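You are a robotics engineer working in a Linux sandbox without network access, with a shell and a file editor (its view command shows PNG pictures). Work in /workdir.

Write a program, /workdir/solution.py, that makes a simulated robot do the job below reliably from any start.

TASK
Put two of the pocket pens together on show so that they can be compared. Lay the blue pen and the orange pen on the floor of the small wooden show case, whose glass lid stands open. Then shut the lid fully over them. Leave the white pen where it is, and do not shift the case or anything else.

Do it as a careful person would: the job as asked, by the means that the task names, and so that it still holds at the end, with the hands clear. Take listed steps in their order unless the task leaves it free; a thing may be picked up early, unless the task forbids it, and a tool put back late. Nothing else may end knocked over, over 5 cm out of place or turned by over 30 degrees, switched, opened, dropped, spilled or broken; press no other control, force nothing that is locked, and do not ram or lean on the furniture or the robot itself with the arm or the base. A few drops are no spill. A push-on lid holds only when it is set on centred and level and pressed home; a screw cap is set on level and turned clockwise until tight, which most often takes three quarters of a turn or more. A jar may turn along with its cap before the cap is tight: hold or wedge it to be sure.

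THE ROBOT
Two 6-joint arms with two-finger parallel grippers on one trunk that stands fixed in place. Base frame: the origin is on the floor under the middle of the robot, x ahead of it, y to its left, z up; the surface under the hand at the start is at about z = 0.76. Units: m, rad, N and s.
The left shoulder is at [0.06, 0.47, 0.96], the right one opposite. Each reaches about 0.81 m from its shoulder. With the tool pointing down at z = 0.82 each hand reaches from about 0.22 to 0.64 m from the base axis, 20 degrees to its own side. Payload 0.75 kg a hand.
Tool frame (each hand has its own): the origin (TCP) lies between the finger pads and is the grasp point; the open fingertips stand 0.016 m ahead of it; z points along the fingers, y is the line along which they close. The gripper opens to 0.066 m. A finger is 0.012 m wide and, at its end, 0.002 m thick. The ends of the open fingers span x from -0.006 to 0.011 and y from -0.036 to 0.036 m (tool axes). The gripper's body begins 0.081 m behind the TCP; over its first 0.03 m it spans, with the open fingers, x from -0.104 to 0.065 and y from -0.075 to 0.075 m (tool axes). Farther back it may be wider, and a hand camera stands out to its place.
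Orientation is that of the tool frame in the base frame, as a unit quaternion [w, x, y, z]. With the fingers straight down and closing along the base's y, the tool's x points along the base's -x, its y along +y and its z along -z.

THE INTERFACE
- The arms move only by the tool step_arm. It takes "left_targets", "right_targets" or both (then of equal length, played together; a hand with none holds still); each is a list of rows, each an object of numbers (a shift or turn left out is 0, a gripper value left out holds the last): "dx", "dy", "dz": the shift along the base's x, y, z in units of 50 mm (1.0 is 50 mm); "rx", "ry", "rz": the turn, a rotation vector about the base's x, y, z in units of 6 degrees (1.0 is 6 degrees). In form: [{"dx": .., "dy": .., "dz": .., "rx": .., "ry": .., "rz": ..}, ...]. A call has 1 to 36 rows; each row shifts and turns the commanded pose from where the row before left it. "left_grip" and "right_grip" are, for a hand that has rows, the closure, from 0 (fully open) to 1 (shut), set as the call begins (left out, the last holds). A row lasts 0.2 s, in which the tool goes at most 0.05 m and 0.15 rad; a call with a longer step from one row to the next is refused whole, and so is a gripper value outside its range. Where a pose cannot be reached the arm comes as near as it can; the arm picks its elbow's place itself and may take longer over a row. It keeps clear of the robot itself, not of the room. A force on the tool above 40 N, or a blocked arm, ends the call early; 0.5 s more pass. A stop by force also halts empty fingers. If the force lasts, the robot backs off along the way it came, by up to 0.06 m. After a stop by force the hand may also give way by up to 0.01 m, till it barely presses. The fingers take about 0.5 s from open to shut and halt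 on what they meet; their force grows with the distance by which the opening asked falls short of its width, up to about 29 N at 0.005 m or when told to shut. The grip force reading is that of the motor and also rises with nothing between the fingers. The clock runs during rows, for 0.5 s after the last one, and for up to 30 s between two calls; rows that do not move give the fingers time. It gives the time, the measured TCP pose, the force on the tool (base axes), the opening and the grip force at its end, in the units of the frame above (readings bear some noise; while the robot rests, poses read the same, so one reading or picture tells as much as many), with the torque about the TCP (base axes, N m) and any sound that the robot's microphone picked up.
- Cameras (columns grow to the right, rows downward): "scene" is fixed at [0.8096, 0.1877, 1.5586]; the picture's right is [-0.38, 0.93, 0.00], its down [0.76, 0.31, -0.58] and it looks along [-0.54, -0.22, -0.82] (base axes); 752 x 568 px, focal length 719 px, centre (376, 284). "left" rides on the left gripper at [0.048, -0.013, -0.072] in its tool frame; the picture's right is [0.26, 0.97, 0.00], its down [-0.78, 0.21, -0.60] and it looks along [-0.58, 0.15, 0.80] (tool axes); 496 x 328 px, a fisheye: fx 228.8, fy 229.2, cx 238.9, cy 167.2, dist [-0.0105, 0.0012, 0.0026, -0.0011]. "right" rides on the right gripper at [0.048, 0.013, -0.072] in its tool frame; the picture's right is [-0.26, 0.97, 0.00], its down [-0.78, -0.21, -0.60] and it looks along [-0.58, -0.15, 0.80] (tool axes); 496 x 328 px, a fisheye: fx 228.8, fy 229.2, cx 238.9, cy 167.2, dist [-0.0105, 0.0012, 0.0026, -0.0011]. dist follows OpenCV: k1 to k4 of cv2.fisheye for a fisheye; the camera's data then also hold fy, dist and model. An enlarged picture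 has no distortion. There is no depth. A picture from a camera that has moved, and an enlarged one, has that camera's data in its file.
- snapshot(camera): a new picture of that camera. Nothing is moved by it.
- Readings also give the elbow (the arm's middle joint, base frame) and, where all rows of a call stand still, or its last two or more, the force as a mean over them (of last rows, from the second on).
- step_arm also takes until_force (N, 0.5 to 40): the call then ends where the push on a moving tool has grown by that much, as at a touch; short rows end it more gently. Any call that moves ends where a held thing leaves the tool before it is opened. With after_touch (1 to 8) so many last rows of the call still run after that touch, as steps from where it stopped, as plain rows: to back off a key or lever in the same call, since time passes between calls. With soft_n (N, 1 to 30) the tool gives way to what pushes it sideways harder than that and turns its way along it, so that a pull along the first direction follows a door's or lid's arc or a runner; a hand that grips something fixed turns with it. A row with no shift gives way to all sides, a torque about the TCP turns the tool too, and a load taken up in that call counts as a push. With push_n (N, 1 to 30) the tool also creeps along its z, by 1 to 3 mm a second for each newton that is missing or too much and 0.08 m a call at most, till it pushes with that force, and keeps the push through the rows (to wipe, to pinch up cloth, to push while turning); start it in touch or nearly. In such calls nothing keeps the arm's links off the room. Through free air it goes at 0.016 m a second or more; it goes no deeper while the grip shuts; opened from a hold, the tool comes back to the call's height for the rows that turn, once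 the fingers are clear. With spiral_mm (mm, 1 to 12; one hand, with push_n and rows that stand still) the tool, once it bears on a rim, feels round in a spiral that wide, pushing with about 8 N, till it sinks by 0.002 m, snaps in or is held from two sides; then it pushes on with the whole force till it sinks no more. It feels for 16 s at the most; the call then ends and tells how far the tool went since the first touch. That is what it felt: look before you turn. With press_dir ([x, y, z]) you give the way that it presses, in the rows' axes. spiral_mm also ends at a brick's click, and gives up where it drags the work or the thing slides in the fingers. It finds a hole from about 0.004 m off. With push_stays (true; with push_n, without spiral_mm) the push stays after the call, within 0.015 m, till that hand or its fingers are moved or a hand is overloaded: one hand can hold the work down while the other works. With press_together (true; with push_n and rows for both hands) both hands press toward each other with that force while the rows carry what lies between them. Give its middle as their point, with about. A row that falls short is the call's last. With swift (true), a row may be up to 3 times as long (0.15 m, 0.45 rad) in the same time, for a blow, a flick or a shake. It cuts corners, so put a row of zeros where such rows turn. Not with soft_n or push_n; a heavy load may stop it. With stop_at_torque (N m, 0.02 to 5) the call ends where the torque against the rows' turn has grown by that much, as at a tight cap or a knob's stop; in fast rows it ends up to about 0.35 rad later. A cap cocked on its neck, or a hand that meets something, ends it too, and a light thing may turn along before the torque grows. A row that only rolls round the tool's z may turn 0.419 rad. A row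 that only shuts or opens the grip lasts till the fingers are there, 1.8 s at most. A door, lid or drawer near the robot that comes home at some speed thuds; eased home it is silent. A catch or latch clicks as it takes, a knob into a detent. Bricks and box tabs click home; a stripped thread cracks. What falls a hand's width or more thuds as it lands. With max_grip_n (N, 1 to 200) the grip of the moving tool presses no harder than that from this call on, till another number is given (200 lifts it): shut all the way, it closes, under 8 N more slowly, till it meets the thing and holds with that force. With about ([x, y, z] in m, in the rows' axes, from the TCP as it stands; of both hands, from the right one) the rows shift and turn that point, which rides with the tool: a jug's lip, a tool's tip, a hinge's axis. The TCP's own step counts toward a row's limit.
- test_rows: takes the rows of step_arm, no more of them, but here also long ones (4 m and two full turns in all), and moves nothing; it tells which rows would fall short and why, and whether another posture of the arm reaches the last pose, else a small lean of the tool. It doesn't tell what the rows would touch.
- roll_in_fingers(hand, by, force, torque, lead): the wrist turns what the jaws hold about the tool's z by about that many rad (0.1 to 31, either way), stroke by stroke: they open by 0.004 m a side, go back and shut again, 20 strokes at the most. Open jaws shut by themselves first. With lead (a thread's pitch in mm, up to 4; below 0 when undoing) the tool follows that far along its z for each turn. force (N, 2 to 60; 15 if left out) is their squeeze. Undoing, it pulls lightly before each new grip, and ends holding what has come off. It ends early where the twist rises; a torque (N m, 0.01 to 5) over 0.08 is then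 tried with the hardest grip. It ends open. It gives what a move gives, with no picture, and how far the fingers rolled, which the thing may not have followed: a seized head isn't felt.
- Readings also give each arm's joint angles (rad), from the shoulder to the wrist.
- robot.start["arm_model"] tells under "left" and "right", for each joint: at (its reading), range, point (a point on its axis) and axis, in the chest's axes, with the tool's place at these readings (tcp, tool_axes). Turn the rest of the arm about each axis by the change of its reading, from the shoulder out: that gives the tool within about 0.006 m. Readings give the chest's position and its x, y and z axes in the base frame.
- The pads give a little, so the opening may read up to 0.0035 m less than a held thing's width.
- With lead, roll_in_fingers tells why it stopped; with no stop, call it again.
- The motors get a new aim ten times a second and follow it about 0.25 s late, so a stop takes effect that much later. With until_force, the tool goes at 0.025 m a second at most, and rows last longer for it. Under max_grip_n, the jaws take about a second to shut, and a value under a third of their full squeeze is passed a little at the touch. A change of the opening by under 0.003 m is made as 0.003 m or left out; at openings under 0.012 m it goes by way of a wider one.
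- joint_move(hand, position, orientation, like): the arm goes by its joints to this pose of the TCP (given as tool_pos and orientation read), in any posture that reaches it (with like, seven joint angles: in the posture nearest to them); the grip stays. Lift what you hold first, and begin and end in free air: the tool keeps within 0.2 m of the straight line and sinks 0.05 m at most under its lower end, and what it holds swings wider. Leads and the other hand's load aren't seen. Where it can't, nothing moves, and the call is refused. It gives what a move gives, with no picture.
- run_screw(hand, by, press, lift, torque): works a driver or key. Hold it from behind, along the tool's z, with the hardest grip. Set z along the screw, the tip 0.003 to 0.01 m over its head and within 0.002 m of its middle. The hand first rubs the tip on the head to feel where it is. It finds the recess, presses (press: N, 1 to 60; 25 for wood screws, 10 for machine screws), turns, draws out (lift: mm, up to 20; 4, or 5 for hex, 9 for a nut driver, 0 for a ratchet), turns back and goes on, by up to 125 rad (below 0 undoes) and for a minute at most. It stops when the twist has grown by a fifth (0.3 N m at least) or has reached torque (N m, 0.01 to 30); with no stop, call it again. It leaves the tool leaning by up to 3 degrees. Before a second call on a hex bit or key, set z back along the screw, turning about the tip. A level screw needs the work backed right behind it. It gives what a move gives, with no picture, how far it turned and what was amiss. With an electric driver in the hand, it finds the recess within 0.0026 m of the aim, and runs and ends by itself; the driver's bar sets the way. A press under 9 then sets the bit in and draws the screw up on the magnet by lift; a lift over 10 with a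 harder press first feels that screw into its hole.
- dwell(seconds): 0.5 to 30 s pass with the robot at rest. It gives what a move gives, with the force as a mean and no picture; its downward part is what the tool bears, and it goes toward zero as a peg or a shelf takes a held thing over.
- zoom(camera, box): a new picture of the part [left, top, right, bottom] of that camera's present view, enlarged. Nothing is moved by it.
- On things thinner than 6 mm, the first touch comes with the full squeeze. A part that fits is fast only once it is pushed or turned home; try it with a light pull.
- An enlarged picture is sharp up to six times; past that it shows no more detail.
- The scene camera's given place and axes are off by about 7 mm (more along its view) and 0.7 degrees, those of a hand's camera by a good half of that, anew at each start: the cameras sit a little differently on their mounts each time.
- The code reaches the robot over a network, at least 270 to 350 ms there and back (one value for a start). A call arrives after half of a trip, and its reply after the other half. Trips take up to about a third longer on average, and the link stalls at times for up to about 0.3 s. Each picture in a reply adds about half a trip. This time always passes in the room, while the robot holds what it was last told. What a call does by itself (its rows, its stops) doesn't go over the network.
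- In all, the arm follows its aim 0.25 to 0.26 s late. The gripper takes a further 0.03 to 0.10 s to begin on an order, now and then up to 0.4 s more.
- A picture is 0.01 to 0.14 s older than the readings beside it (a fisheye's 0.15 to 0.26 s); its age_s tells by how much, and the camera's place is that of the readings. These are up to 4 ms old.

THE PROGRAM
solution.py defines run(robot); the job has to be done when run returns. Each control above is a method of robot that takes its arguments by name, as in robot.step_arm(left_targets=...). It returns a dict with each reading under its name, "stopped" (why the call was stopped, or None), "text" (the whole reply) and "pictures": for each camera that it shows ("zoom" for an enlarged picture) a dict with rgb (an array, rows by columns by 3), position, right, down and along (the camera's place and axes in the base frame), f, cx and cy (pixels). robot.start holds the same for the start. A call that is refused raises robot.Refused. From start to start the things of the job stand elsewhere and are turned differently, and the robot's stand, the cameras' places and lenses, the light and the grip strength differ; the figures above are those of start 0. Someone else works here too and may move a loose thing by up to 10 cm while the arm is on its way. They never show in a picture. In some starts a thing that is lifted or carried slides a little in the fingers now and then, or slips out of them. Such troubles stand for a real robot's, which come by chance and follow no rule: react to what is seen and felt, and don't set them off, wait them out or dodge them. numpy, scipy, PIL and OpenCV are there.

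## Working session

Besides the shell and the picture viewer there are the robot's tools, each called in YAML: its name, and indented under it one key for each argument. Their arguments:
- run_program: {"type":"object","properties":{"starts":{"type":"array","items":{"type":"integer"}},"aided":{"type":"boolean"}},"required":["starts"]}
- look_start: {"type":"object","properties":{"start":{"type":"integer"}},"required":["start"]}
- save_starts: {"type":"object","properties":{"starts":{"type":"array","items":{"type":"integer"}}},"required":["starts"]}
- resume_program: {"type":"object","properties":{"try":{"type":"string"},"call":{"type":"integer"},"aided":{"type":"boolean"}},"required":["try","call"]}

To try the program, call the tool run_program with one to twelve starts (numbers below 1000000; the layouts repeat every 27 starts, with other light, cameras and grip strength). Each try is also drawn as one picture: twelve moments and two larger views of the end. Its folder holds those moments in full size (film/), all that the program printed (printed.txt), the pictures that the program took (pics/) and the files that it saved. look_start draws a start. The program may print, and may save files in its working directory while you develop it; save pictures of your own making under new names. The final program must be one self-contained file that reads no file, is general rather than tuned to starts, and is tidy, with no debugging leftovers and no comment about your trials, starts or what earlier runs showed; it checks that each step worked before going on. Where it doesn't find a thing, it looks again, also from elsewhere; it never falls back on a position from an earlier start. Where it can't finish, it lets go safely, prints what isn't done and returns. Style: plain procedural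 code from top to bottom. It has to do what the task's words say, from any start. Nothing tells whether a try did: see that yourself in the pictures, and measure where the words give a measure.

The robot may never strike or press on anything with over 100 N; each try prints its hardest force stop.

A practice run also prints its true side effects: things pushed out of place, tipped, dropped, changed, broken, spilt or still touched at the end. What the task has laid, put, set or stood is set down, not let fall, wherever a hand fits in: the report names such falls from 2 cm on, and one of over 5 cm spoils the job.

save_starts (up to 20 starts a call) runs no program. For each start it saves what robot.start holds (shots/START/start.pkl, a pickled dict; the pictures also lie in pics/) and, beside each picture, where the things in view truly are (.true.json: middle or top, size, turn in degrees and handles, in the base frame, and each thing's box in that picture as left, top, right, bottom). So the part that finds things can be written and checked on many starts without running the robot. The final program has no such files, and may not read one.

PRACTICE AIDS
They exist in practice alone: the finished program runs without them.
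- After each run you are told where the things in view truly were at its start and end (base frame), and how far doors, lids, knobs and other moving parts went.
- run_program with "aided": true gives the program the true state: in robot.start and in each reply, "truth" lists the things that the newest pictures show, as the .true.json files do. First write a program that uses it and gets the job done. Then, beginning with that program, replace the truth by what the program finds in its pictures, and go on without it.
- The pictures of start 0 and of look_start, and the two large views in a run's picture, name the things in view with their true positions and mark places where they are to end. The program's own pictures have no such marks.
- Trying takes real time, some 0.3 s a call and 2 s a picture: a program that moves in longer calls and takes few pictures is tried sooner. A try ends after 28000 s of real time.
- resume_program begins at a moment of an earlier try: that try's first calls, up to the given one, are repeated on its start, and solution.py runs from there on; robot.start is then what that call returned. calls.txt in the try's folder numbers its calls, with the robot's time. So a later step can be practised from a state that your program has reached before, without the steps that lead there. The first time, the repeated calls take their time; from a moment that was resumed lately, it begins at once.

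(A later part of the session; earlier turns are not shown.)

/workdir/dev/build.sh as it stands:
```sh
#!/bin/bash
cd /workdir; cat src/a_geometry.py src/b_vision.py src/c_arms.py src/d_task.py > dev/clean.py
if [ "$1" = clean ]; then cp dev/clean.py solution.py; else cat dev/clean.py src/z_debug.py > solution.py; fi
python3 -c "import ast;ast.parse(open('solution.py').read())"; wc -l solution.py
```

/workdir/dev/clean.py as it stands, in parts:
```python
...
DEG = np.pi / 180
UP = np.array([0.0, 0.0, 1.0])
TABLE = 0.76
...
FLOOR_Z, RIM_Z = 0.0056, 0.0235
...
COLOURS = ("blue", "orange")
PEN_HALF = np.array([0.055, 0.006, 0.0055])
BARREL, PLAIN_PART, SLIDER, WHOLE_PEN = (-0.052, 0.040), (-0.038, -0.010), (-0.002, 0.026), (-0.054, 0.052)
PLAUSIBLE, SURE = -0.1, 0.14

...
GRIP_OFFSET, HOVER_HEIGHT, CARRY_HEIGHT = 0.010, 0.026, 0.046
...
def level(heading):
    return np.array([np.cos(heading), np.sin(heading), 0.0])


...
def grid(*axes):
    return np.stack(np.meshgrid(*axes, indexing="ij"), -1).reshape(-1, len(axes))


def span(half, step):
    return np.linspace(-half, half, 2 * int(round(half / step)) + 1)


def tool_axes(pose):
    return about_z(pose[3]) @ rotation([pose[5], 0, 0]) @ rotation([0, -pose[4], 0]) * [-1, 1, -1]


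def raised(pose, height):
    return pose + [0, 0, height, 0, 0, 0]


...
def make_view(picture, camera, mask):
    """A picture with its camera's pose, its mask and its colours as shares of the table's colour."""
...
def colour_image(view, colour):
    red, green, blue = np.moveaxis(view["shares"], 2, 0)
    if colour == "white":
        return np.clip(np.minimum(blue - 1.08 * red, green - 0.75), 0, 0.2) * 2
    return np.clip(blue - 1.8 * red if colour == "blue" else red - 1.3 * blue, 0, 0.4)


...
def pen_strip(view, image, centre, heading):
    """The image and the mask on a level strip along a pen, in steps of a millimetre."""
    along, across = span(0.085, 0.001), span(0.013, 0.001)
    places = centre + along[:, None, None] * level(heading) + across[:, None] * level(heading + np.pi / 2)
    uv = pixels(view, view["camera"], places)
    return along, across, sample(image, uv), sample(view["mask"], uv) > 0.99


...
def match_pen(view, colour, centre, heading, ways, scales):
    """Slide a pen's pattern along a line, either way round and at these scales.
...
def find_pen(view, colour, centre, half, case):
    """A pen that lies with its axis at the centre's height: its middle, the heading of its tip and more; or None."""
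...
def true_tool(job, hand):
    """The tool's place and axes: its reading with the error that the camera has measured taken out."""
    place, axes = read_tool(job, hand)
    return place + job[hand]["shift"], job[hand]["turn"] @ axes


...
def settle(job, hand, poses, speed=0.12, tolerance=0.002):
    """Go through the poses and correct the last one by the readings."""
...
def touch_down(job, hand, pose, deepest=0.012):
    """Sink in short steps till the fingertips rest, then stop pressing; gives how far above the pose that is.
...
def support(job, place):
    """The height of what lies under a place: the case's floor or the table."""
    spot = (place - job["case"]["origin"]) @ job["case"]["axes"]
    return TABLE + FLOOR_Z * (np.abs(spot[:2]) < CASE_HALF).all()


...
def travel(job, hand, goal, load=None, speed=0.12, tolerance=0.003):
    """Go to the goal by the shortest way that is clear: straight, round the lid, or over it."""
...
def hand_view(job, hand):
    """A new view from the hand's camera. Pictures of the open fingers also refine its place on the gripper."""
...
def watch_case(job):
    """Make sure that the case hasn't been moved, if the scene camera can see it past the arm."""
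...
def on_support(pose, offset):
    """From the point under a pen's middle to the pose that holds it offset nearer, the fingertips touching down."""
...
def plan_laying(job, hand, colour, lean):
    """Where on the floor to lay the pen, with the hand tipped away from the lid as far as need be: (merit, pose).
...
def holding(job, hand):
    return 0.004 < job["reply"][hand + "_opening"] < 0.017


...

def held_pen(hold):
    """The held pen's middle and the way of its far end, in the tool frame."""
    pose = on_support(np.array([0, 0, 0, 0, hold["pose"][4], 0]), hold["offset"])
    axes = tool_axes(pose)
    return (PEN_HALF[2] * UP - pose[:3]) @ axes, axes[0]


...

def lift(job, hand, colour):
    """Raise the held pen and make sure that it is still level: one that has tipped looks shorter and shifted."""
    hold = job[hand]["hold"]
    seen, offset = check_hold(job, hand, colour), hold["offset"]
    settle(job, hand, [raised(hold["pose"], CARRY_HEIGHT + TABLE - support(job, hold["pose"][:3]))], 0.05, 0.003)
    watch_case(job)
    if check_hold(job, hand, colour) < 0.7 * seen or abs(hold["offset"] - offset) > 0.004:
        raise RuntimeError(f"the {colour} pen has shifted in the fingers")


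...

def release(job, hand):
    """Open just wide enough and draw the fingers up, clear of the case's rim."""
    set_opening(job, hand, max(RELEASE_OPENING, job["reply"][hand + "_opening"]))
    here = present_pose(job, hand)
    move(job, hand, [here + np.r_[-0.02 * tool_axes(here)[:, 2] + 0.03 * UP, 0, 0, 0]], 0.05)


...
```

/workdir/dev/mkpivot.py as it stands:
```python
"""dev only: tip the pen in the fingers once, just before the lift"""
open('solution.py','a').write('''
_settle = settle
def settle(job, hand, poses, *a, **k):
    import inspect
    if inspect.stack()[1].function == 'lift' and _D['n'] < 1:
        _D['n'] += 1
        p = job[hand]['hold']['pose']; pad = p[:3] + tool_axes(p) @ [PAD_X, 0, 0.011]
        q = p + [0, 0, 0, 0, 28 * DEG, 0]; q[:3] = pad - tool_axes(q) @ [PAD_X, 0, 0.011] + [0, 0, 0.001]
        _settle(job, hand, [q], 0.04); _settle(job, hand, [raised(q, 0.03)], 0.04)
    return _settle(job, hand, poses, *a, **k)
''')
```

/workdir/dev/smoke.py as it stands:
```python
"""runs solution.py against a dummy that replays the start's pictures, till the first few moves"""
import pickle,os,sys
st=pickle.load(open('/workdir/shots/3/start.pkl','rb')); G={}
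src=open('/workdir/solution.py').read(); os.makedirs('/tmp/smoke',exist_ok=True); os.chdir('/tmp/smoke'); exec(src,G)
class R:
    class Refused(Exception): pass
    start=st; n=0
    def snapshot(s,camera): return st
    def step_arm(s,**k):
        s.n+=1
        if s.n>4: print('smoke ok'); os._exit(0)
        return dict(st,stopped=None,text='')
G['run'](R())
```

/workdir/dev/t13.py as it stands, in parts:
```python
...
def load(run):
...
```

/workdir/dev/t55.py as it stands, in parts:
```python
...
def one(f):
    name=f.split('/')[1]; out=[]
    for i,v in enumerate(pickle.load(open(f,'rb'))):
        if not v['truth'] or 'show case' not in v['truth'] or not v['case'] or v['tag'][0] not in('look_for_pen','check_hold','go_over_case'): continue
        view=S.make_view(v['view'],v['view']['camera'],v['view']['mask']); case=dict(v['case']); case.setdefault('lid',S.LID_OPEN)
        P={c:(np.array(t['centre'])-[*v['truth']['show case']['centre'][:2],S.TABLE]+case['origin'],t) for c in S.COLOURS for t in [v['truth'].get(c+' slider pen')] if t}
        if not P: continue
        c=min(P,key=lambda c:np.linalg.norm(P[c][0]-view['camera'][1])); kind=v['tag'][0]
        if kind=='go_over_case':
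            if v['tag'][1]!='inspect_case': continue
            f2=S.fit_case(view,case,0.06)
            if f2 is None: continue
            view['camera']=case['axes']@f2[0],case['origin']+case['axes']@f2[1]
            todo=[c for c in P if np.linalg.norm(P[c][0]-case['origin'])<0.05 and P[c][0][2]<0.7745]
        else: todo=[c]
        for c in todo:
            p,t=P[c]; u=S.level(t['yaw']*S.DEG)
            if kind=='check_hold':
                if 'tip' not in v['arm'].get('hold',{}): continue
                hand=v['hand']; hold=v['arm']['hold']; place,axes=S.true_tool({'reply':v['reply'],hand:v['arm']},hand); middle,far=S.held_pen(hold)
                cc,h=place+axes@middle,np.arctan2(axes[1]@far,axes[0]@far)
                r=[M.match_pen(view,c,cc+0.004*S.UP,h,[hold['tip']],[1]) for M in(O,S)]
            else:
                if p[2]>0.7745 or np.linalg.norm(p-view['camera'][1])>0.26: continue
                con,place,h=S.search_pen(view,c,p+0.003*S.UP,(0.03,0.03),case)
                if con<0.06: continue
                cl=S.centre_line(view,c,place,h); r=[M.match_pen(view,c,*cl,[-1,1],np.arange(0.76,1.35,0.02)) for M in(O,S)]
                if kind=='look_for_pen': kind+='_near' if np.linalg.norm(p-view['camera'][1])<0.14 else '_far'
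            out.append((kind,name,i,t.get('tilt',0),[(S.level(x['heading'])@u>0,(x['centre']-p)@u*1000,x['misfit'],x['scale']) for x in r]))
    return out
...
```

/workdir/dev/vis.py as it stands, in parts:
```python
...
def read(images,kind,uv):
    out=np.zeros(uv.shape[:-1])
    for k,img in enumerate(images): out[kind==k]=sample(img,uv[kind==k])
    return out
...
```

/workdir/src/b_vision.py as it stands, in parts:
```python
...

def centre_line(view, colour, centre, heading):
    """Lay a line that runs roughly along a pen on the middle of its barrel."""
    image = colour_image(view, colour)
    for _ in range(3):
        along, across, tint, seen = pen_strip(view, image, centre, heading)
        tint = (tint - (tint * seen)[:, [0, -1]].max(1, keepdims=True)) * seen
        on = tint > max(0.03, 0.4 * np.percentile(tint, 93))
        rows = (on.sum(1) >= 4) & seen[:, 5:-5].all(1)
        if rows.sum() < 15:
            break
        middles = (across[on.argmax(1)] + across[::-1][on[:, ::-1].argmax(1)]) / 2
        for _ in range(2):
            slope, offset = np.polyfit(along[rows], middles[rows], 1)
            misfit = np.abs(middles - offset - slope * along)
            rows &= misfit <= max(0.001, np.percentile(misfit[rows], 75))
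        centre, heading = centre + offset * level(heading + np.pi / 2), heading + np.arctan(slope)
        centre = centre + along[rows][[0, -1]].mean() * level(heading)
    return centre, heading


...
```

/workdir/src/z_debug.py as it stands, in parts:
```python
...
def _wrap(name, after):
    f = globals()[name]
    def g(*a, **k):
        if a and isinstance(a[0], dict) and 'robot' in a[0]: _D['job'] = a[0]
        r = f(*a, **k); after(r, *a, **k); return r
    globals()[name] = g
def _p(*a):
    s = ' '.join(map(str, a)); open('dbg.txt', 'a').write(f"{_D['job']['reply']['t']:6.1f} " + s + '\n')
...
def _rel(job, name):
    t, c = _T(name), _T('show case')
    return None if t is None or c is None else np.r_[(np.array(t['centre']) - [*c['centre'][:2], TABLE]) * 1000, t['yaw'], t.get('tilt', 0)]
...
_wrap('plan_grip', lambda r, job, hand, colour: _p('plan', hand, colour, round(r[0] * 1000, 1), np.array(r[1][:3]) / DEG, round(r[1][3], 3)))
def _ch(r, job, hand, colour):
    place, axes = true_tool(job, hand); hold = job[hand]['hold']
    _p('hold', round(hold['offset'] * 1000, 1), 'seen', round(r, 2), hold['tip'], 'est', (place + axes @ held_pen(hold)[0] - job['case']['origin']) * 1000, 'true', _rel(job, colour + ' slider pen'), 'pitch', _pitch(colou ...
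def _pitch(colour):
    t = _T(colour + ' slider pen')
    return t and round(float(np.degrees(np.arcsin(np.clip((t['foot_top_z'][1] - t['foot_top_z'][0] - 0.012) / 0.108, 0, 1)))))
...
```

View /workdir/dev/m1.png

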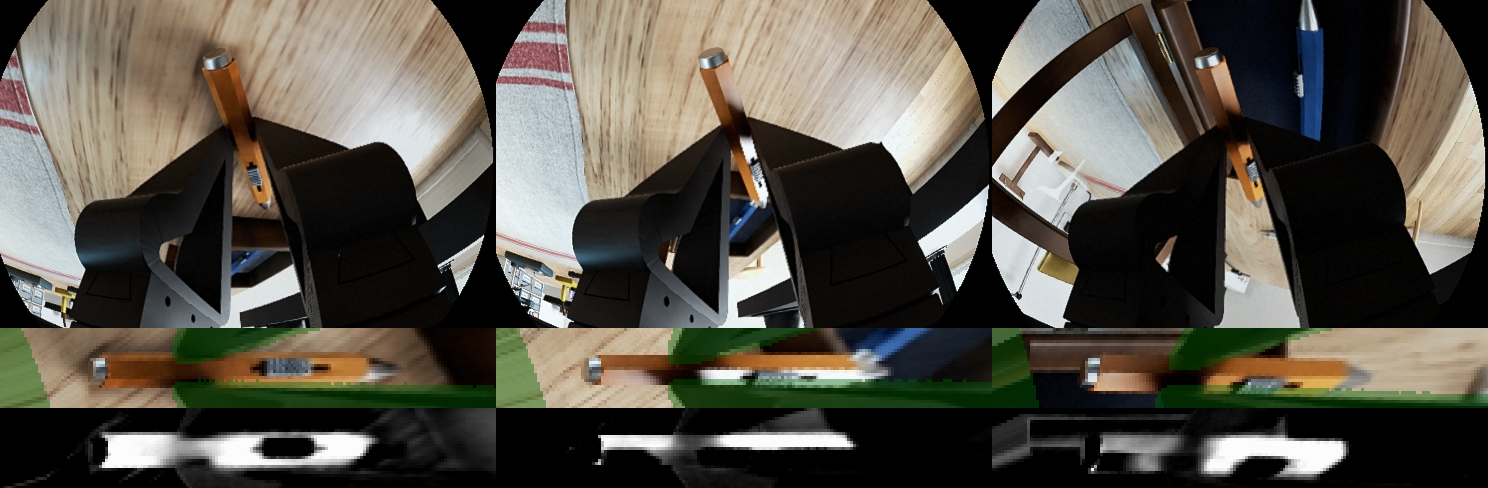

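```bash
cd /workdir && cat > dev/t58.py <<'E'
import os; os.environ['OMP_NUM_THREADS']=os.environ['OPENBLAS_NUM_THREADS']='1'
import sys,pickle,numpy as np,glob,cv2
sys.path.insert(0,'dev'); import clean as S
def strip(v,ref,rgb=None):
    w=dict(v['view']); 
    if rgb is not None: w['rgb']=rgb
    view=S.make_view(w,w['camera'],w['mask']); hold=ref['arm']['hold']; mount=ref['arm']['mount']
    pose=S.on_support(np.array([0,0,0,0,hold['pose'][4],0]),hold['offset']); axes=S.tool_axes(pose)
    view['camera']=axes@mount[0],pose[:3]+axes@mount[1]; c=(S.PEN_HALF[2]+0.004)*S.UP
    st=[S.pen_strip(view,view['shares'][...,k],c,0) for k in range(3)]
    colour=max(S.COLOURS,key=lambda col:(S.pen_strip(view,S.colour_image(view,col),c,0)[2]*st[0][3])[30:-30,8:-8].sum())
    p=S.match_pen(view,colour,c,0,[hold['tip']],[1])
    return dict(sh=np.stack([s[2] for s in st],-1),seen=st[0][3],x=p['centre'][0]*1000,frac=p['seen'],offset=hold['offset'])
P=[]
for f in sorted(glob.glob('runs/0*/views.pkl')):
    name=f.split('/')[1]
    if name<'013': continue
    V=pickle.load(open(f,'rb')); ref=None
    for i,v in enumerate(V):
        if v['tag'][0]!='check_hold' or 'tip' not in v['arm'].get('hold',{}): ref=None; continue
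        if ref is None: ref=v; a=strip(v,v); continue
        P.append((name,i,a,strip(v,ref)))
V=[v for v in pickle.load(open('runs/024_start131/views.pkl','rb')) if v['hand']=='right' and v['tag'][0]=='check_hold']
P.append(('PIVOT131',0,strip(V[0],V[0]),strip(V[1],V[0],cv2.imread('runs/022_start131/pics/096_right.png')[...,::-1].copy())))
V=[v for v in pickle.load(open('runs/027_start154/views.pkl','rb')) if v['hand']=='right' and v['tag'][0]=='check_hold']
P.append(('FALSE154',0,*[strip(V[0],V[0],cv2.imread(f'runs/026_start154/pics/{n}_right.png')[...,::-1].copy()) for n in('075','080')]))
pickle.dump(P,open('/tmp/t58.pkl','wb')); print(len(P))
E
python3 dev/t58.py; cat > dev/t59.py <<'E'
import pickle,numpy as np,sys
from scipy.ndimage import gaussian_filter1d as gf
P=pickle.load(open('/tmp/t58.pkl','rb')); along=np.arange(-85,86)
def marks(s):
    log=np.log(s['sh'][:,10:-10]+0.1); g=np.linalg.norm(np.roll(log,1,0)-np.roll(log,-1,0),axis=2).mean(1)
    return np.minimum(g/0.5,1)
def track(a,b):
    A,B=marks(a),marks(b); w=(np.abs(along-a['x'])<62)&(np.abs(along+a['offset']*1000)>9)
    sh=np.arange(-25,26); c=np.array([np.corrcoef(A[w],np.roll(B,-k)[w])[0,1] for k in sh])
    return sh[(c-0.002*np.abs(sh)).argmax()],c.max(),c[24:27].max()
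R=[(n,i,*track(a,b),b['x']-a['x'],b['frac']/a['frac']) for n,i,a,b in P]
A=np.array([r[2:] for r in R]); np.set_printoptions(precision=2,suppress=True,linewidth=200)
print('edges',np.unique(A[:,0],return_counts=True)); print('colour',np.unique(A[:,3].round(),return_counts=True)); print('corr0',np.percentile(A[:,2],[0,2,5,10,50]))
for r in R:
    if abs(r[2])>2 or abs(r[5])>3 or r[4]<0.5 or r[0][0]>'9': print(r[0],r[1],np.array(r[2:]))
E
python3 dev/t59.py
```

```text
177
edges (array([-13., -12.,  -9.,  -7.,  -4.,  -3.,  -2.,  -1.,   0.,   1.,  23.]), array([  1,   1,   1,   1,   4,   5,   7,   9, 145,   2,   1]))
colour (array([-14.,  -8.,  -5.,  -3.,  -2.,  -1.,   0.,   1.,   2.,   3.,   4.,   5.,   6.,  10.,  12.,  17.,  22.]), array([ 1,  1,  1,  5,  6, 39, 94, 20,  2,  1,  1,  1,  1,  1,  1,  1,  1]))
corr0 [-0.15  0.29  0.41  0.5   0.83]
017_start21 18 [0.   0.96 0.96 5.   0.92]
017_start21 19 [0.   0.95 0.95 4.   0.94]
020_start0 7 [-2.    0.48  0.44 -3.    1.08]
020_start0 8 [-2.    0.47  0.43 -3.    1.08]
020_start1 20 [ 0.    0.83  0.83 -5.    1.25]
020_start10 16 [-2.    0.48  0.46 -1.    0.96]
024_start10 34 [-7.    0.59  0.36 -2.    0.96]
024_start10 48 [-4.    0.57  0.55  1.    0.95]
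024_start10 49 [-4.    0.62  0.51  0.    0.96]
024_start131 4 [-2.    0.49  0.44  1.    0.84]
024_start131 5 [-2.    0.5   0.44  1.    0.84]
024_start131 41 [-1.    0.77  0.77 10.    0.89]
024_start131 64 [-3.    0.67  0.62 -2.    0.92]
024_start16 35 [-3.    0.34  0.32  0.    0.95]
024_start16 36 [-3.    0.35  0.3   0.    0.95]
024_start16 44 [-4.    0.43  0.27  0.    0.97]
024_start26 61 [-2.    0.57  0.49 -2.    0.59]
025_start0 4 [23.    0.25 -0.11 22.    0.15]
025_start0 29 [ 0.    0.9   0.9  -8.    1.13]
025_start127 4 [-13.     0.39   0.05  17.     0.41]
025_start131 4 [-12.     0.25  -0.15  12.     0.4 ]
027_start135 5 [-4.    0.54  0.4  -3.    1.01]
027_start135 11 [-2.    0.43  0.42  0.    0.92]
027_start135 12 [-3.    0.56  0.41  1.    0.88]
027_start135 13 [-3.    0.57  0.42  1.    0.88]
027_start154 12 [ -1.     0.76   0.76 -14.     1.23]
PIVOT131 0 [-9.    0.62  0.34  6.    0.41]
FALSE154 0 [0.   0.82 0.82 3.   0.97]
```

```bash
cd /workdir && cat > dev/t60.py <<'E'
import os; os.environ['OMP_NUM_THREADS']=os.environ['OPENBLAS_NUM_THREADS']='1'
import sys,pickle,numpy as np,glob,cv2
sys.path.insert(0,'dev'); import clean as S
from clean import *
np.set_printoptions(precision=1,suppress=True,linewidth=200)
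def mk(v): return make_view(v['view'],v['view']['camera'],v['view']['mask'])
R=[]
for f in sorted(glob.glob('runs/0*/views.pkl')):
    name=f.split('/')[1]
    if name<'014' or name.startswith('024'): continue
    V=pickle.load(open(f,'rb'))
    for i,v in enumerate(V):
        if not(v['tag'][0]=='check_hold' and V[i-1]['tag'][0]=='look_for_pen' and 'tip' in v['arm'].get('hold',{}) and v['truth']): continue
        j=i
        while j+1<len(V) and V[j+1]['tag'][0]=='check_hold': j+=1
        last=V[j]; hand=v['hand']; hold=v['arm']['hold']; case=last['case']
        place,axes=true_tool({'reply':last['reply'],hand:last['arm']},hand)
        if np.linalg.norm((place-case['origin'])[:2])>0.05 or j==i: continue
        T={c:np.array(t['centre'])-[*last['truth']['show case']['centre'][:2],TABLE]+case['origin'] for c in COLOURS for t in [last['truth'].get(c+' slider pen')] if t}
        c=max(T,key=lambda c:T[c][2]); t=last['truth'][c+' slider pen']
        middle,far=held_pen(hold); true=hold['offset']+(T[c]-place-axes@middle)@(axes@far)
        hv=mk(V[i-1]); pose=hold['pose']; guess=np.r_[pose[:2]+0.01*level(pose[3])[:2],support({'case':case},pose[:3])+PEN_HALF[2]]
        pen=find_pen(hv,c,guess,(0.04,0.04),case)
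        if pen is None: continue
        if pen["seen"] > 0.95 and abs(pen["scale"] - 1) < 0.2: pen["centre"][:2] += (1 - 1 / pen["scale"]) * (hv["camera"][1] - pen["centre"])[:2]
        a=(on_support(np.r_[pen['centre'],pose[3:]],0)-pose)[:3]@level(pose[3]); tip=np.sign(np.cos(pen['heading']-pose[3]))
        view=mk(v); p=on_support(np.array([0,0,0,0,pose[4],0]),a); ax=tool_axes(p); m=v['arm']['mount']; view['camera']=ax@m[0],p[:3]+ax@m[1]
        b=[a+match_pen(view,c,(PEN_HALF[2]+h)*UP,0,[tip],[1])['centre'][0] for h in(0.003,0.004,0.005)]
        R.append((name,i,tip,pose[4]/DEG,t.get('tilt',0),np.array([a,*b,hold['offset']])*1000-true*1000))
pickle.dump(R,open('/tmp/t60.pkl','wb'))
E=np.array([r[5] for r in R]); E=np.c_[E,(E[:,0]+E[:,2])/2]; tip=np.array([r[2] for r in R]); lean=np.array([r[3] for r in R])
print('cols: hover, grip3, grip4, grip5, old final, mean')
for lab,m in(('all',tip!=0),('tip away',tip>0),('tip near',tip<0),('lean>25',lean>25),('lean<25',lean<25)): print(lab,m.sum(),'median',np.median(E[m],0),'sd',E[m].std(0),'>7',(np.abs(E[m]-np.median(E,0))>7).sum(0))
E
python3 dev/t60.py
```

```text
cols: hover, grip3, grip4, grip5, old final, mean
all 59 median [-0.7 -0.9 -1.1 -1.9 -1.2 -0.9] sd [5.5 3.3 3.3 3.4 4.8 4. ] >7 [5 3 3 3 5 5]
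tip away 38 median [-0.4 -0.9 -1.3 -1.9 -2.2 -0.9] sd [5.4 3.  3.  3.  5.4 3.9] >7 [3 1 1 1 5 3]
tip near 21 median [-0.9 -0.7 -0.9 -1.7 -0.9 -1.2] sd [5.7 3.9 3.8 4.  2.4 4.3] >7 [2 2 2 2 0 2]
lean>25 9 median [-0.9 -2.1 -3.2 -4.2 -6.7 -2. ] sd [8.4 3.  2.7 2.8 4.1 5.4] >7 [1 0 0 0 3 1]
lean<25 50 median [-0.6 -0.7 -0.8 -1.5 -1.  -0.8] sd [4.7 3.4 3.3 3.4 4.4 3.7] >7 [4 3 3 3 2 4]
```

```bash
cd /workdir && python3 - <<'E'
import sys; sys.path.insert(0,'dev'); from ed import *
rep('d','def held_pen(hold):','def release(job, hand):','''def hold_pose(hold):
    """The hand's pose if the held pen lay along x over the origin."""
    return on_support(np.array([0, 0, 0, 0, hold["pose"][4], 0]), hold["offset"])


def load_points(hold):
    pose = hold_pose(hold)
    return (grid(span(0.07, 0.01), [0], [PEN_HALF[2]]) - pose[:3]) @ tool_axes(pose)


def as_held(arm, view):
    """The hand's view in the frame in which the held pen lies along x."""
    pose = hold_pose(arm["hold"])
    return dict(view, camera=(tool_axes(pose) @ arm["mount"][0], pose[:3] + tool_axes(pose) @ arm["mount"][1]))


def measure_hold(job, hand, colour):
    """Measure how far along the pen the fingers are, and note the pen's marks as the hand's camera sees them."""
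    arm, view = job[hand], hand_view(job, hand)
    arm["hold"]["offset"] += match_pen(as_held(arm, view), colour, PEN_TOP, 0, [arm["hold"]["tip"]], [1])["centre"][0]
    arm["hold"]["marks"] = pen_marks(as_held(arm, view), PEN_TOP, 0)[1]


def check_hold(job, hand, colour):
    """Make sure that the pen is still held; gives how far its marks have moved, if it has slid or tipped, else 0."""
    if not holding(job, hand):
        raise RuntimeError(f"the {colour} pen has slipped out")
    hold = job[hand]["hold"]
    along, marks = pen_marks(as_held(job[hand], hand_view(job, hand)), PEN_TOP, 0)
    free = (np.abs(along) < 0.062) & (np.abs(along + hold["offset"]) > 0.009)
    slide = max(span(0.025, 0.001), key=lambda shift: np.corrcoef(
        hold["marks"][free], np.interp(along[free] + shift, along, marks))[0, 1] - 2 * abs(shift))
    return slide if abs(slide) > 0.0055 else 0


def lay_in_case(job, hand, colour):
    """Carry the held pen low over the table into the case, set it on the floor and let go."""
    hold = job[hand]["hold"]
    measure_hold(job, hand, colour)
    settle(job, hand, [raised(hold["pose"], CARRY_HEIGHT + TABLE - support(job, hold["pose"][:3]))], 0.05, 0.003)
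    watch_case(job)
    if check_hold(job, hand, colour):
        raise RuntimeError(f"the {colour} pen has shifted in the fingers")
    spot = plan_laying(job, hand, colour, hold["pose"][4])[1]
    travel(job, hand, raised(on_support(spot, hold["offset"]), CARRY_HEIGHT - FLOOR_Z), load_points(hold), 0.06, 0.002)
    watch_case(job)
    hold["offset"] += check_hold(job, hand, colour)
    if touch_down(job, hand, on_support(spot, hold["offset"])) > 0.008:
        raise RuntimeError("the hand came down on something in the case")
    del job[hand]["hold"]
    release(job, hand)


''')
sub('d','''        lift(job, hand, colour)
''','')
sub('g','''PEN_HALF = np.array([0.055, 0.006, 0.0055])
''','''PEN_HALF = np.array([0.055, 0.006, 0.0055])
PEN_TOP = np.array([0.0, 0.0, 0.0085])
''')
sub('v','''def centre_line(''','''def pen_marks(view, centre, heading):
    """Places along a pen and how sharply its colour changes there, as at its cap, its slider and its tip."""
    along, across, _, _ = pen_strip(view, view["mask"], centre, heading)
    shares = np.stack([pen_strip(view, view["shares"][..., k], centre, heading)[2] for k in range(3)], -1)
    change = np.gradient(np.log(shares[:, np.abs(across) < 0.0035] + 0.1), axis=0)
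    return along, np.minimum(4 * np.linalg.norm(change, axis=2).mean(1), 1)


def centre_line(''')
rep('z','def _ch(','def _pitch','''def _ch(r, job, hand, colour):
    place, axes = true_tool(job, hand); hold = job[hand]['hold']
    _p('hold', round(hold['offset'] * 1000, 1), 'slide', r and round(r * 1000), hold['tip'], 'est', (place + axes @ load_points(hold)[7] - job['case']['origin']) * 1000, 'true', _rel(job, colour + ' slider pen'), 'pitch', _pitch(colour), 'op', job['reply'][hand + '_opening'])
_wrap('measure_hold', _ch)
''')
E
grep -n "def pen_strip" -A8 src/b_vision.py; grep -n 'np.stack(\[pen_strip' src/*.py; grep -n "held_pen\|check_hold" dev/smoke.py src/*.py | cut -c1-140
```

```text
262:def pen_strip(view, image, centre, heading):
263-    """The image and the mask on a level strip along a pen, in steps of a millimetre."""
264-    along, across = span(0.085, 0.001), span(0.013, 0.001)
265-    places = centre + along[:, None, None] * level(heading) + across[:, None] * level(heading + np.pi / 2)
266-    uv = pixels(view, view["camera"], places)
267-    return along, across, sample(image, uv), sample(view["mask"], uv) > 0.99
268-
269-
270-def pen_marks(view, centre, heading):
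src/b_vision.py:273:    shares = np.stack([pen_strip(view, view["shares"][..., k], centre, heading)[2] for k in range(3)], -1)
src/b_vision.py:305:    shares = np.stack([pen_strip(view, view["shares"][..., k], centre, heading)[2] for k in range(3)], -1)
src/d_task.py:316:def check_hold(job, hand, colour):
src/d_task.py:334:    if check_hold(job, hand, colour):
src/d_task.py:339:    hold["offset"] += check_hold(job, hand, colour)
src/z_debug.py:47:_wrap('check_hold', _ch)
```

```bash
cd /workdir && sed -i 's/S.held_pen/O.held_pen/' dev/t55.py && python3 dev/t55.py 2>&1 | grep -v check_hold | cut -c1-150; dev/build.sh; python3 dev/mkpivot.py; sed -i "s/function == 'lift' and/function == 'lay_in_case' and/" solution.py dev/mkpivot.py; tail -12 solution.py | head -5
```

```text
go_over_case       upright 142 wrong [0. 0.] median [-0. -0.] rms [1.9 1.9] new-old [-1. -1.  0.  0.  1.]
go_over_case       rolled 52 wrong [3. 3.] median [-0.3 -0. ] rms [3.9 2.6] new-old [-11.   -4.6   0.    1.   20. ]
look_for_pen_far   upright 147 wrong [1. 2.] median [1.5 1.1] rms [6.  6.4] new-old [-20.  -1.   0.   1.   2.]
look_for_pen_far   rolled 29 wrong [13.  5.] median [-3.2 -0.6] rms [9.7 6.3] new-old [-1.  0.  0. 12. 18.]
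look_for_pen_near  upright 126 wrong [0. 0.] median [1.4 1.5] rms [4.2 4. ] new-old [-5. -1.  0.  1. 13.]
look_for_pen_near  rolled 23 wrong [8. 2.] median [-1.  -0.1] rms [7.2 4.7] new-old [-12.   0.   0.  11.  12.]
1266 solution.py
    _pk.dump(({a: b for a, b in robot.start.items() if a != 'pictures'}, _D['calls']), open('calls.pkl', 'wb'))
    _pk.dump(_D['views'], open('views.pkl', 'wb'))

_settle = settle
def settle(job, hand, poses, *a, **k):
```

run_program:
  starts: [135,154,4]
  aided: true

```text
start 135: the program ran to its end; ended at 230 s after 134 calls; force stops 0; side effects: none; picture: runs/028_start135/film.png
truly, at the start (base frame, m): blue slider pen middle [0.48, 0.213, 0.765], turned 6.0 degrees; show case floor top [0.43, -0.06, 0.766], turned -90.0 degrees; orange slider pen middle [0.464, -0.201, 0.765], turned 125.0 degrees; show case lid middle [0.501, -0.06, 0.843], turned to 100.0 degrees (shut 0.0, open 100.0); white pen thumb slider middle [0.438, 0.18, 0.772], slid to 0.0 (shut 0.0, open 0.008); white slider pen middle [0.428, 0.18, 0.765], turned 0.0 degrees; show case middle [0.43, -0.06, 0.773], turned -90.0 degrees; blue pen thumb slider middle [0.49, 0.214, 0.772], slid to 0.0 (shut 0.0, open 0.008); orange pen thumb slider middle [0.458, -0.192, 0.772], slid to 0.0 (shut 0.0, open 0.008); steel carabiner middle [0.619, -0.379, 0.767], turned -82.0 degrees; capsule cap middle [0.62, -0.447, 0.802], turned -90.0 degrees; pill capsule middle [0.62, -0.447, 0.782], turned -90.0 degrees
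truly, at the end (base frame, m): blue slider pen middle [0.416, -0.064, 0.771], turned -90.0 degrees; show case floor top [0.43, -0.06, 0.766], turned -90.0 degrees; orange slider pen middle [0.448, -0.053, 0.771], turned 92.0 degrees; show case lid middle [0.429, -0.06, 0.79], turned to -0.0 degrees (shut 0.0, open 100.0); white slider pen middle [0.428, 0.18, 0.765], turned 0.0 degrees; white pen thumb slider middle [0.438, 0.18, 0.772], slid to 0.0 (shut 0.0, open 0.008); capsule cap middle [0.62, -0.447, 0.802], turned -90.0 degrees; pill capsule middle [0.62, -0.447, 0.782], turned -90.0 degrees; steel carabiner middle [0.619, -0.379, 0.767], turned -82.0 degrees; tare key middle [0.626, 0.366, 0.777], slid to -0.0 (shut 0.0, open 0.002); blue pen thumb slider middle [0.422, -0.074, 0.775], slid to 0.0 (shut 0.0, open 0.008); yellow fob light middle [0.617, -0.489, 0.768], turned -29.0 degrees; show case middle [0.43, -0.06, 0.773], turned -90.0 degrees; felt tray middle [0.665, -0.432, 0.768], turned -90.0 degrees; orange pen thumb slider middle [0.448, -0.043, 0.778], slid to 0.0 (shut 0.0, open 0.008); pocket scale middle [0.672, 0.398, 0.769], turned -93.0 degrees
truly, parts that move: show case lid turns from 0 (shut) to 100 (open) degrees: 100 at the start, -0 to 100 on the way, -0 at the end; white pen thumb slider slides from 0 (shut) to 8 (open) mm: 0 at the start, 0 to 0 on the way, 0 at the end; blue pen thumb slider slides from 0 (shut) to 8 (open) mm: 0 at the start, 0 to 0 on the way, 0 at the end; orange pen thumb slider slides from 0 (shut) to 8 (open) mm: 0 at the start, 0 to 0 on the way, 0 at the end; tare key slides from 0 (shut) to 2 (open) mm: -0 at the start, -0 to -0 on the way, -0 at the end; lifting lever turns from 0 (shut) to 38 (open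) degrees: -0 at the start, -0 to -0 on the way, -0 at the end
Trying again: the blue pen has shifted in the fingers
Both pens lie in the case and its lid is shut.

start 154: the program ran to its end; ended at 254 s after 143 calls; force stops 0; side effects: none; picture: runs/028_start154/film.png
truly, at the start (base frame, m): blue slider pen middle [0.472, 0.243, 0.765], turned -80.0 degrees; show case floor top [0.38, 0.112, 0.766], turned -90.0 degrees; orange slider pen middle [0.455, -0.026, 0.765], turned -9.0 degrees; show case lid middle [0.451, 0.112, 0.843], turned to 100.0 degrees (shut 0.0, open 100.0); orange pen thumb slider middle [0.465, -0.027, 0.772], slid to 0.0 (shut 0.0, open 0.008); white pen thumb slider middle [0.388, 0.352, 0.772], slid to 0.0 (shut 0.0, open 0.008); show case middle [0.38, 0.112, 0.773], turned -90.0 degrees; blue pen thumb slider middle [0.474, 0.233, 0.772], slid to 0.0 (shut 0.0, open 0.008); white slider pen middle [0.378, 0.352, 0.765], turned 0.0 degrees; tare key middle [0.576, 0.416, 0.777], slid to -0.0 (shut 0.0, open 0.002); carabiner gate middle [0.556, -0.33, 0.767], turned to -0.0 degrees (shut 0.0, open 32.0); steel carabiner middle [0.569, -0.329, 0.767], turned -82.0 degrees; scale power key middle [0.58, 0.484, 0.777], slid to -0.0 (shut 0.0, open 0.002)
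truly, at the end (base frame, m): blue slider pen middle [0.365, 0.113, 0.771], turned -90.0 degrees; show case floor top [0.38, 0.112, 0.766], turned -90.0 degrees; orange slider pen middle [0.395, 0.117, 0.771], turned 90.0 degrees; show case lid middle [0.379, 0.112, 0.79], turned to -0.0 degrees (shut 0.0, open 100.0); white pen thumb slider middle [0.388, 0.352, 0.772], slid to 0.0 (shut 0.0, open 0.008); white slider pen middle [0.378, 0.352, 0.765], turned 0.0 degrees; capsule cap middle [0.57, -0.397, 0.802], turned -90.0 degrees; orange pen thumb slider middle [0.39, 0.128, 0.775], slid to 0.0 (shut 0.0, open 0.008); pill capsule middle [0.57, -0.397, 0.782], turned -90.0 degrees; tare key middle [0.576, 0.416, 0.777], slid to -0.0 (shut 0.0, open 0.002); steel carabiner middle [0.569, -0.329, 0.767], turned -82.0 degrees; blue pen thumb slider middle [0.36, 0.103, 0.775], slid to 0.0 (shut 0.0, open 0.008); show case middle [0.38, 0.112, 0.773], turned -90.0 degrees; yellow fob light middle [0.567, -0.439, 0.768], turned -29.0 degrees; scale power key middle [0.58, 0.484, 0.777], slid to -0.0 (shut 0.0, open 0.002); felt tray middle [0.615, -0.382, 0.768], turned -90.0 degrees
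truly, parts that move: show case lid turns from 0 (shut) to 100 (open) degrees: 100 at the start, -0 to 100 on the way, -0 at the end; orange pen thumb slider slides from 0 (shut) to 8 (open) mm: 0 at the start, 0 to 0 on the way, 0 at the end; white pen thumb slider slides from 0 (shut) to 8 (open) mm: 0 at the start, 0 to 0 on the way, 0 at the end; blue pen thumb slider slides from 0 (shut) to 8 (open) mm: 0 at the start, 0 to 0 on the way, 0 at the end; tare key slides from 0 (shut) to 2 (open) mm: -0 at the start, -0 to -0 on the way, -0 at the end; carabiner gate turns from 0 (shut) to 32 (open) degrees: -0 at the start, -0 to -0 on the way, -0 at the end; scale power key slides from 0 (shut) to 2 (open) mm: -0 at the start, -0 to -0 on the way, -0 at the end; lifting lever turns from 0 (shut) to 38 (open) degrees: -0 at the start, -0 to -0 on the way, -0 at the end
Trying again: the blue pen has shifted in the fingers
Both pens lie in the case and its lid is shut.

start 4: the program ran to its end; ended at 224 s after 137 calls; force stops 0; side effects: none; picture: runs/028_start4/film.png
truly, at the start (base frame, m): blue slider pen middle [0.396, 0.118, 0.765], turned 153.0 degrees; show case floor top [0.43, -0.033, 0.766], turned -90.0 degrees; orange slider pen middle [0.341, -0.115, 0.765], turned -77.0 degrees; show case lid middle [0.501, -0.033, 0.843], turned to 100.0 degrees (shut 0.0, open 100.0); blue pen thumb slider middle [0.387, 0.123, 0.772], slid to 0.0 (shut 0.0, open 0.008); show case middle [0.43, -0.033, 0.773], turned -90.0 degrees; white pen thumb slider middle [0.438, 0.207, 0.772], slid to 0.0 (shut 0.0, open 0.008); white slider pen middle [0.428, 0.207, 0.765], turned 0.0 degrees; orange pen thumb slider middle [0.343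, -0.125, 0.772], slid to 0.0 (shut 0.0, open 0.008); pocket scale middle [0.672, 0.198, 0.769], turned -93.0 degrees
truly, at the end (base frame, m): blue slider pen middle [0.412, -0.031, 0.771], turned 90.0 degrees; show case floor top [0.43, -0.033, 0.766], turned -90.0 degrees; orange slider pen middle [0.455, -0.031, 0.771], turned -91.0 degrees; show case lid middle [0.429, -0.033, 0.79], turned to -0.0 degrees (shut 0.0, open 100.0); white pen thumb slider middle [0.438, 0.207, 0.772], slid to 0.0 (shut 0.0, open 0.008); white slider pen middle [0.428, 0.207, 0.765], turned 0.0 degrees; orange pen thumb slider middle [0.455, -0.041, 0.778], slid to 0.0 (shut 0.0, open 0.008); show case middle [0.43, -0.033, 0.773], turned -90.0 degrees; blue pen thumb slider middle [0.412, -0.021, 0.778], slid to 0.0 (shut 0.0, open 0.008); steel carabiner middle [0.619, -0.579, 0.767], turned -82.0 degrees
truly, parts that move: show case lid turns from 0 (shut) to 100 (open) degrees: 100 at the start, -0 to 100 on the way, -0 at the end; blue pen thumb slider slides from 0 (shut) to 8 (open) mm: 0 at the start, 0 to 0 on the way, 0 at the end; white pen thumb slider slides from 0 (shut) to 8 (open) mm: 0 at the start, 0 to 0 on the way, 0 at the end; orange pen thumb slider slides from 0 (shut) to 8 (open) mm: 0 at the start, 0 to 0 on the way, 0 at the end; caliper slider slides from 0 (shut) to 150 (open) mm: -0 at the start, -0 to -0 on the way, -0 at the end; lifting lever turns from 0 (shut) to 38 (open) degrees: -0 at the start, -0 to -0 on the way, -0 at the end; gauge zero key slides from 0 (shut) to 2 (open) mm: -0 at the start, -0 to -0 on the way, -0 at the end; gauge power key slides from 0 (shut) to 2 (open) mm: -0 at the start, -0 to -0 on the way, -0 at the end
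Trying again: the blue pen has shifted in the fingers
Both pens lie in the case and its lid is shut.
```

```bash
cd /workdir && for s in 135 154 4; do grep " hold \|PRINT\|perch" runs/028_start$s/dbg.txt | cut -c1-140; echo; done
```

```text
  35.9 hold 7.2 slide None 1.0 est [ 50.4 268.6   6.1] true [ 50. 271.   6.   7.   3.] pitch 0 op 0.011
  50.1 hold 7.2 slide 20 1.0 est [ 49.  268.2  52.6] true [ 47. 270.  50.   7.  36.] pitch 23 op 0.0097
  50.1 PRINT Trying again: the blue pen has shifted in the fingers
 101.2 hold 6.3 slide None 1.0 est [ 50.4 297.7   6.5] true [ 50. 301.   8.   8.  40.] pitch 3 op 0.0104
 103.7 hold 6.3 slide 0 1.0 est [ 49.9 298.7  53.1] true [ 49. 301.  54.   8.  40.] pitch 3 op 0.0104
 114.6 hold 6.3 slide 0 1.0 est [-20.7   3.3  51.3] true [-20.   3.  53. -90.  40.] pitch 4 op 0.0103
 167.0 hold 10.1 slide None 1.0 est [  39.1 -135.3   13.3] true [  35. -140.    6.  125.    2.] pitch 0 op 0.011
 169.5 hold 10.1 slide 0 1.0 est [  38.7 -136.    60.2] true [  36. -140.   53.  125.    2.] pitch 0 op 0.011
 177.5 hold 10.1 slide 0 1.0 est [23.5 -2.7 54.8] true [16.  4. 54. 91. 28.] pitch 4 op 0.011
 229.6 PRINT Both pens lie in the case and its lid is shut.

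  34.7 hold 10.1 slide None 1.0 est [ 87.2 132.6   5. ] true [ 93. 131.   6. -80.   3.] pitch 0 op 0.011
  47.6 hold 10.1 slide -10 1.0 est [ 89.6 132.5  52.3] true [ 95. 131.  49. -79.  28.] pitch 24 op 0.0106
  47.6 PRINT Trying again: the blue pen has shifted in the fingers
 103.7 hold 9.0 slide None 1.0 est [ 90.  161.2   4.5] true [ 93. 160.   6. -79.  60.] pitch 3 op 0.011
 106.2 hold 9.0 slide 0 1.0 est [ 90.  159.4  51.7] true [ 94. 157.  54. -80.  60.] pitch 3 op 0.011
 118.0 hold 9.0 slide 0 1.0 est [-18.1   2.8  53.8] true [-15.   2.  55. -90.  59.] pitch 3 op 0.011
 175.5 hold 3.9 slide None 1.0 est [  70.5 -138.    12. ] true [  76. -135.    6.   -9.   23.] pitch 1 op 0.0095
 179.4 hold 3.9 slide 0 1.0 est [  71.9 -137.4   59.6] true [  77. -135.   54.   -9.   21.] pitch 1 op 0.0095
 188.8 hold 3.9 slide 0 1.0 est [13.4 -6.2 54.4] true [13.  2. 48. 91. 49.] pitch 3 op 0.0095
 254.2 PRINT Both pens lie in the case and its lid is shut.

  34.1 hold 8.0 slide None -1.0 est [-31.1 151.4   6. ] true [-35. 151.   6. 153.   1.] pitch 0 op 0.0109
  52.2 hold 8.0 slide 16 -1.0 est [-30.  151.1  54.2] true [-32. 151.  54. 153.  21.] pitch 21 op 0.0109
  52.2 PRINT Trying again: the blue pen has shifted in the fingers
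 100.2 hold 8.7 slide None -1.0 est [-27.6 151.8   6.2] true [-29. 151.   6. 153.   0.] pitch 0 op 0.0109
 102.7 hold 8.7 slide 0 -1.0 est [-28.1 154.1  51.1] true [-29. 154.  52. 154.   0.] pitch 0 op 0.0109
 109.2 hold 8.7 slide 0 -1.0 est [-21.8   3.1  50.3] true [-20.   4.  51.  90.   2.] pitch 0 op 0.0109
 164.4 hold 9.7 slide None -1.0 est [-83.4 -86.2   8.7] true [-89. -82.   6. -77.   1.] pitch 0 op 0.0109
 166.9 hold 9.7 slide 0 -1.0 est [-82.4 -85.6  57.1] true [-87. -82.  54. -78.   1.] pitch 0 op 0.0109
 171.9 hold 9.7 slide 0 -1.0 est [17.6 -5.1 52.7] true [ 15.   1.  50. -89.  27.] pitch 2 op 0.0109
 223.6 PRINT Both pens lie in the case and its lid is shut.
```

```bash
cd /workdir && dev/build.sh clean && cp solution.py /tmp/clean_v4.py && rm -rf /tmp/src_v4 && cp -r src /tmp/src_v4 && python3 - <<'E'
import ast,re
s=open('solution.py').read(); t=ast.parse(s)
names=[n.name for n in t.body if isinstance(n,ast.FunctionDef)]+[x.id for n in t.body if isinstance(n,ast.Assign) for x in ast.walk(n.targets[0]) if isinstance(x,ast.Name)]
print('unused',[n for n in names if len(re.findall(r'\b'+n+r'\b',s))<2]); print('leftovers',re.findall(r'truth|pickle|open\(|DEBUG|imwrite',s)); print('longest',max(map(len,s.split('\n'))))
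E
```

```text
1188 solution.py
unused []
leftovers []
longest 128
```

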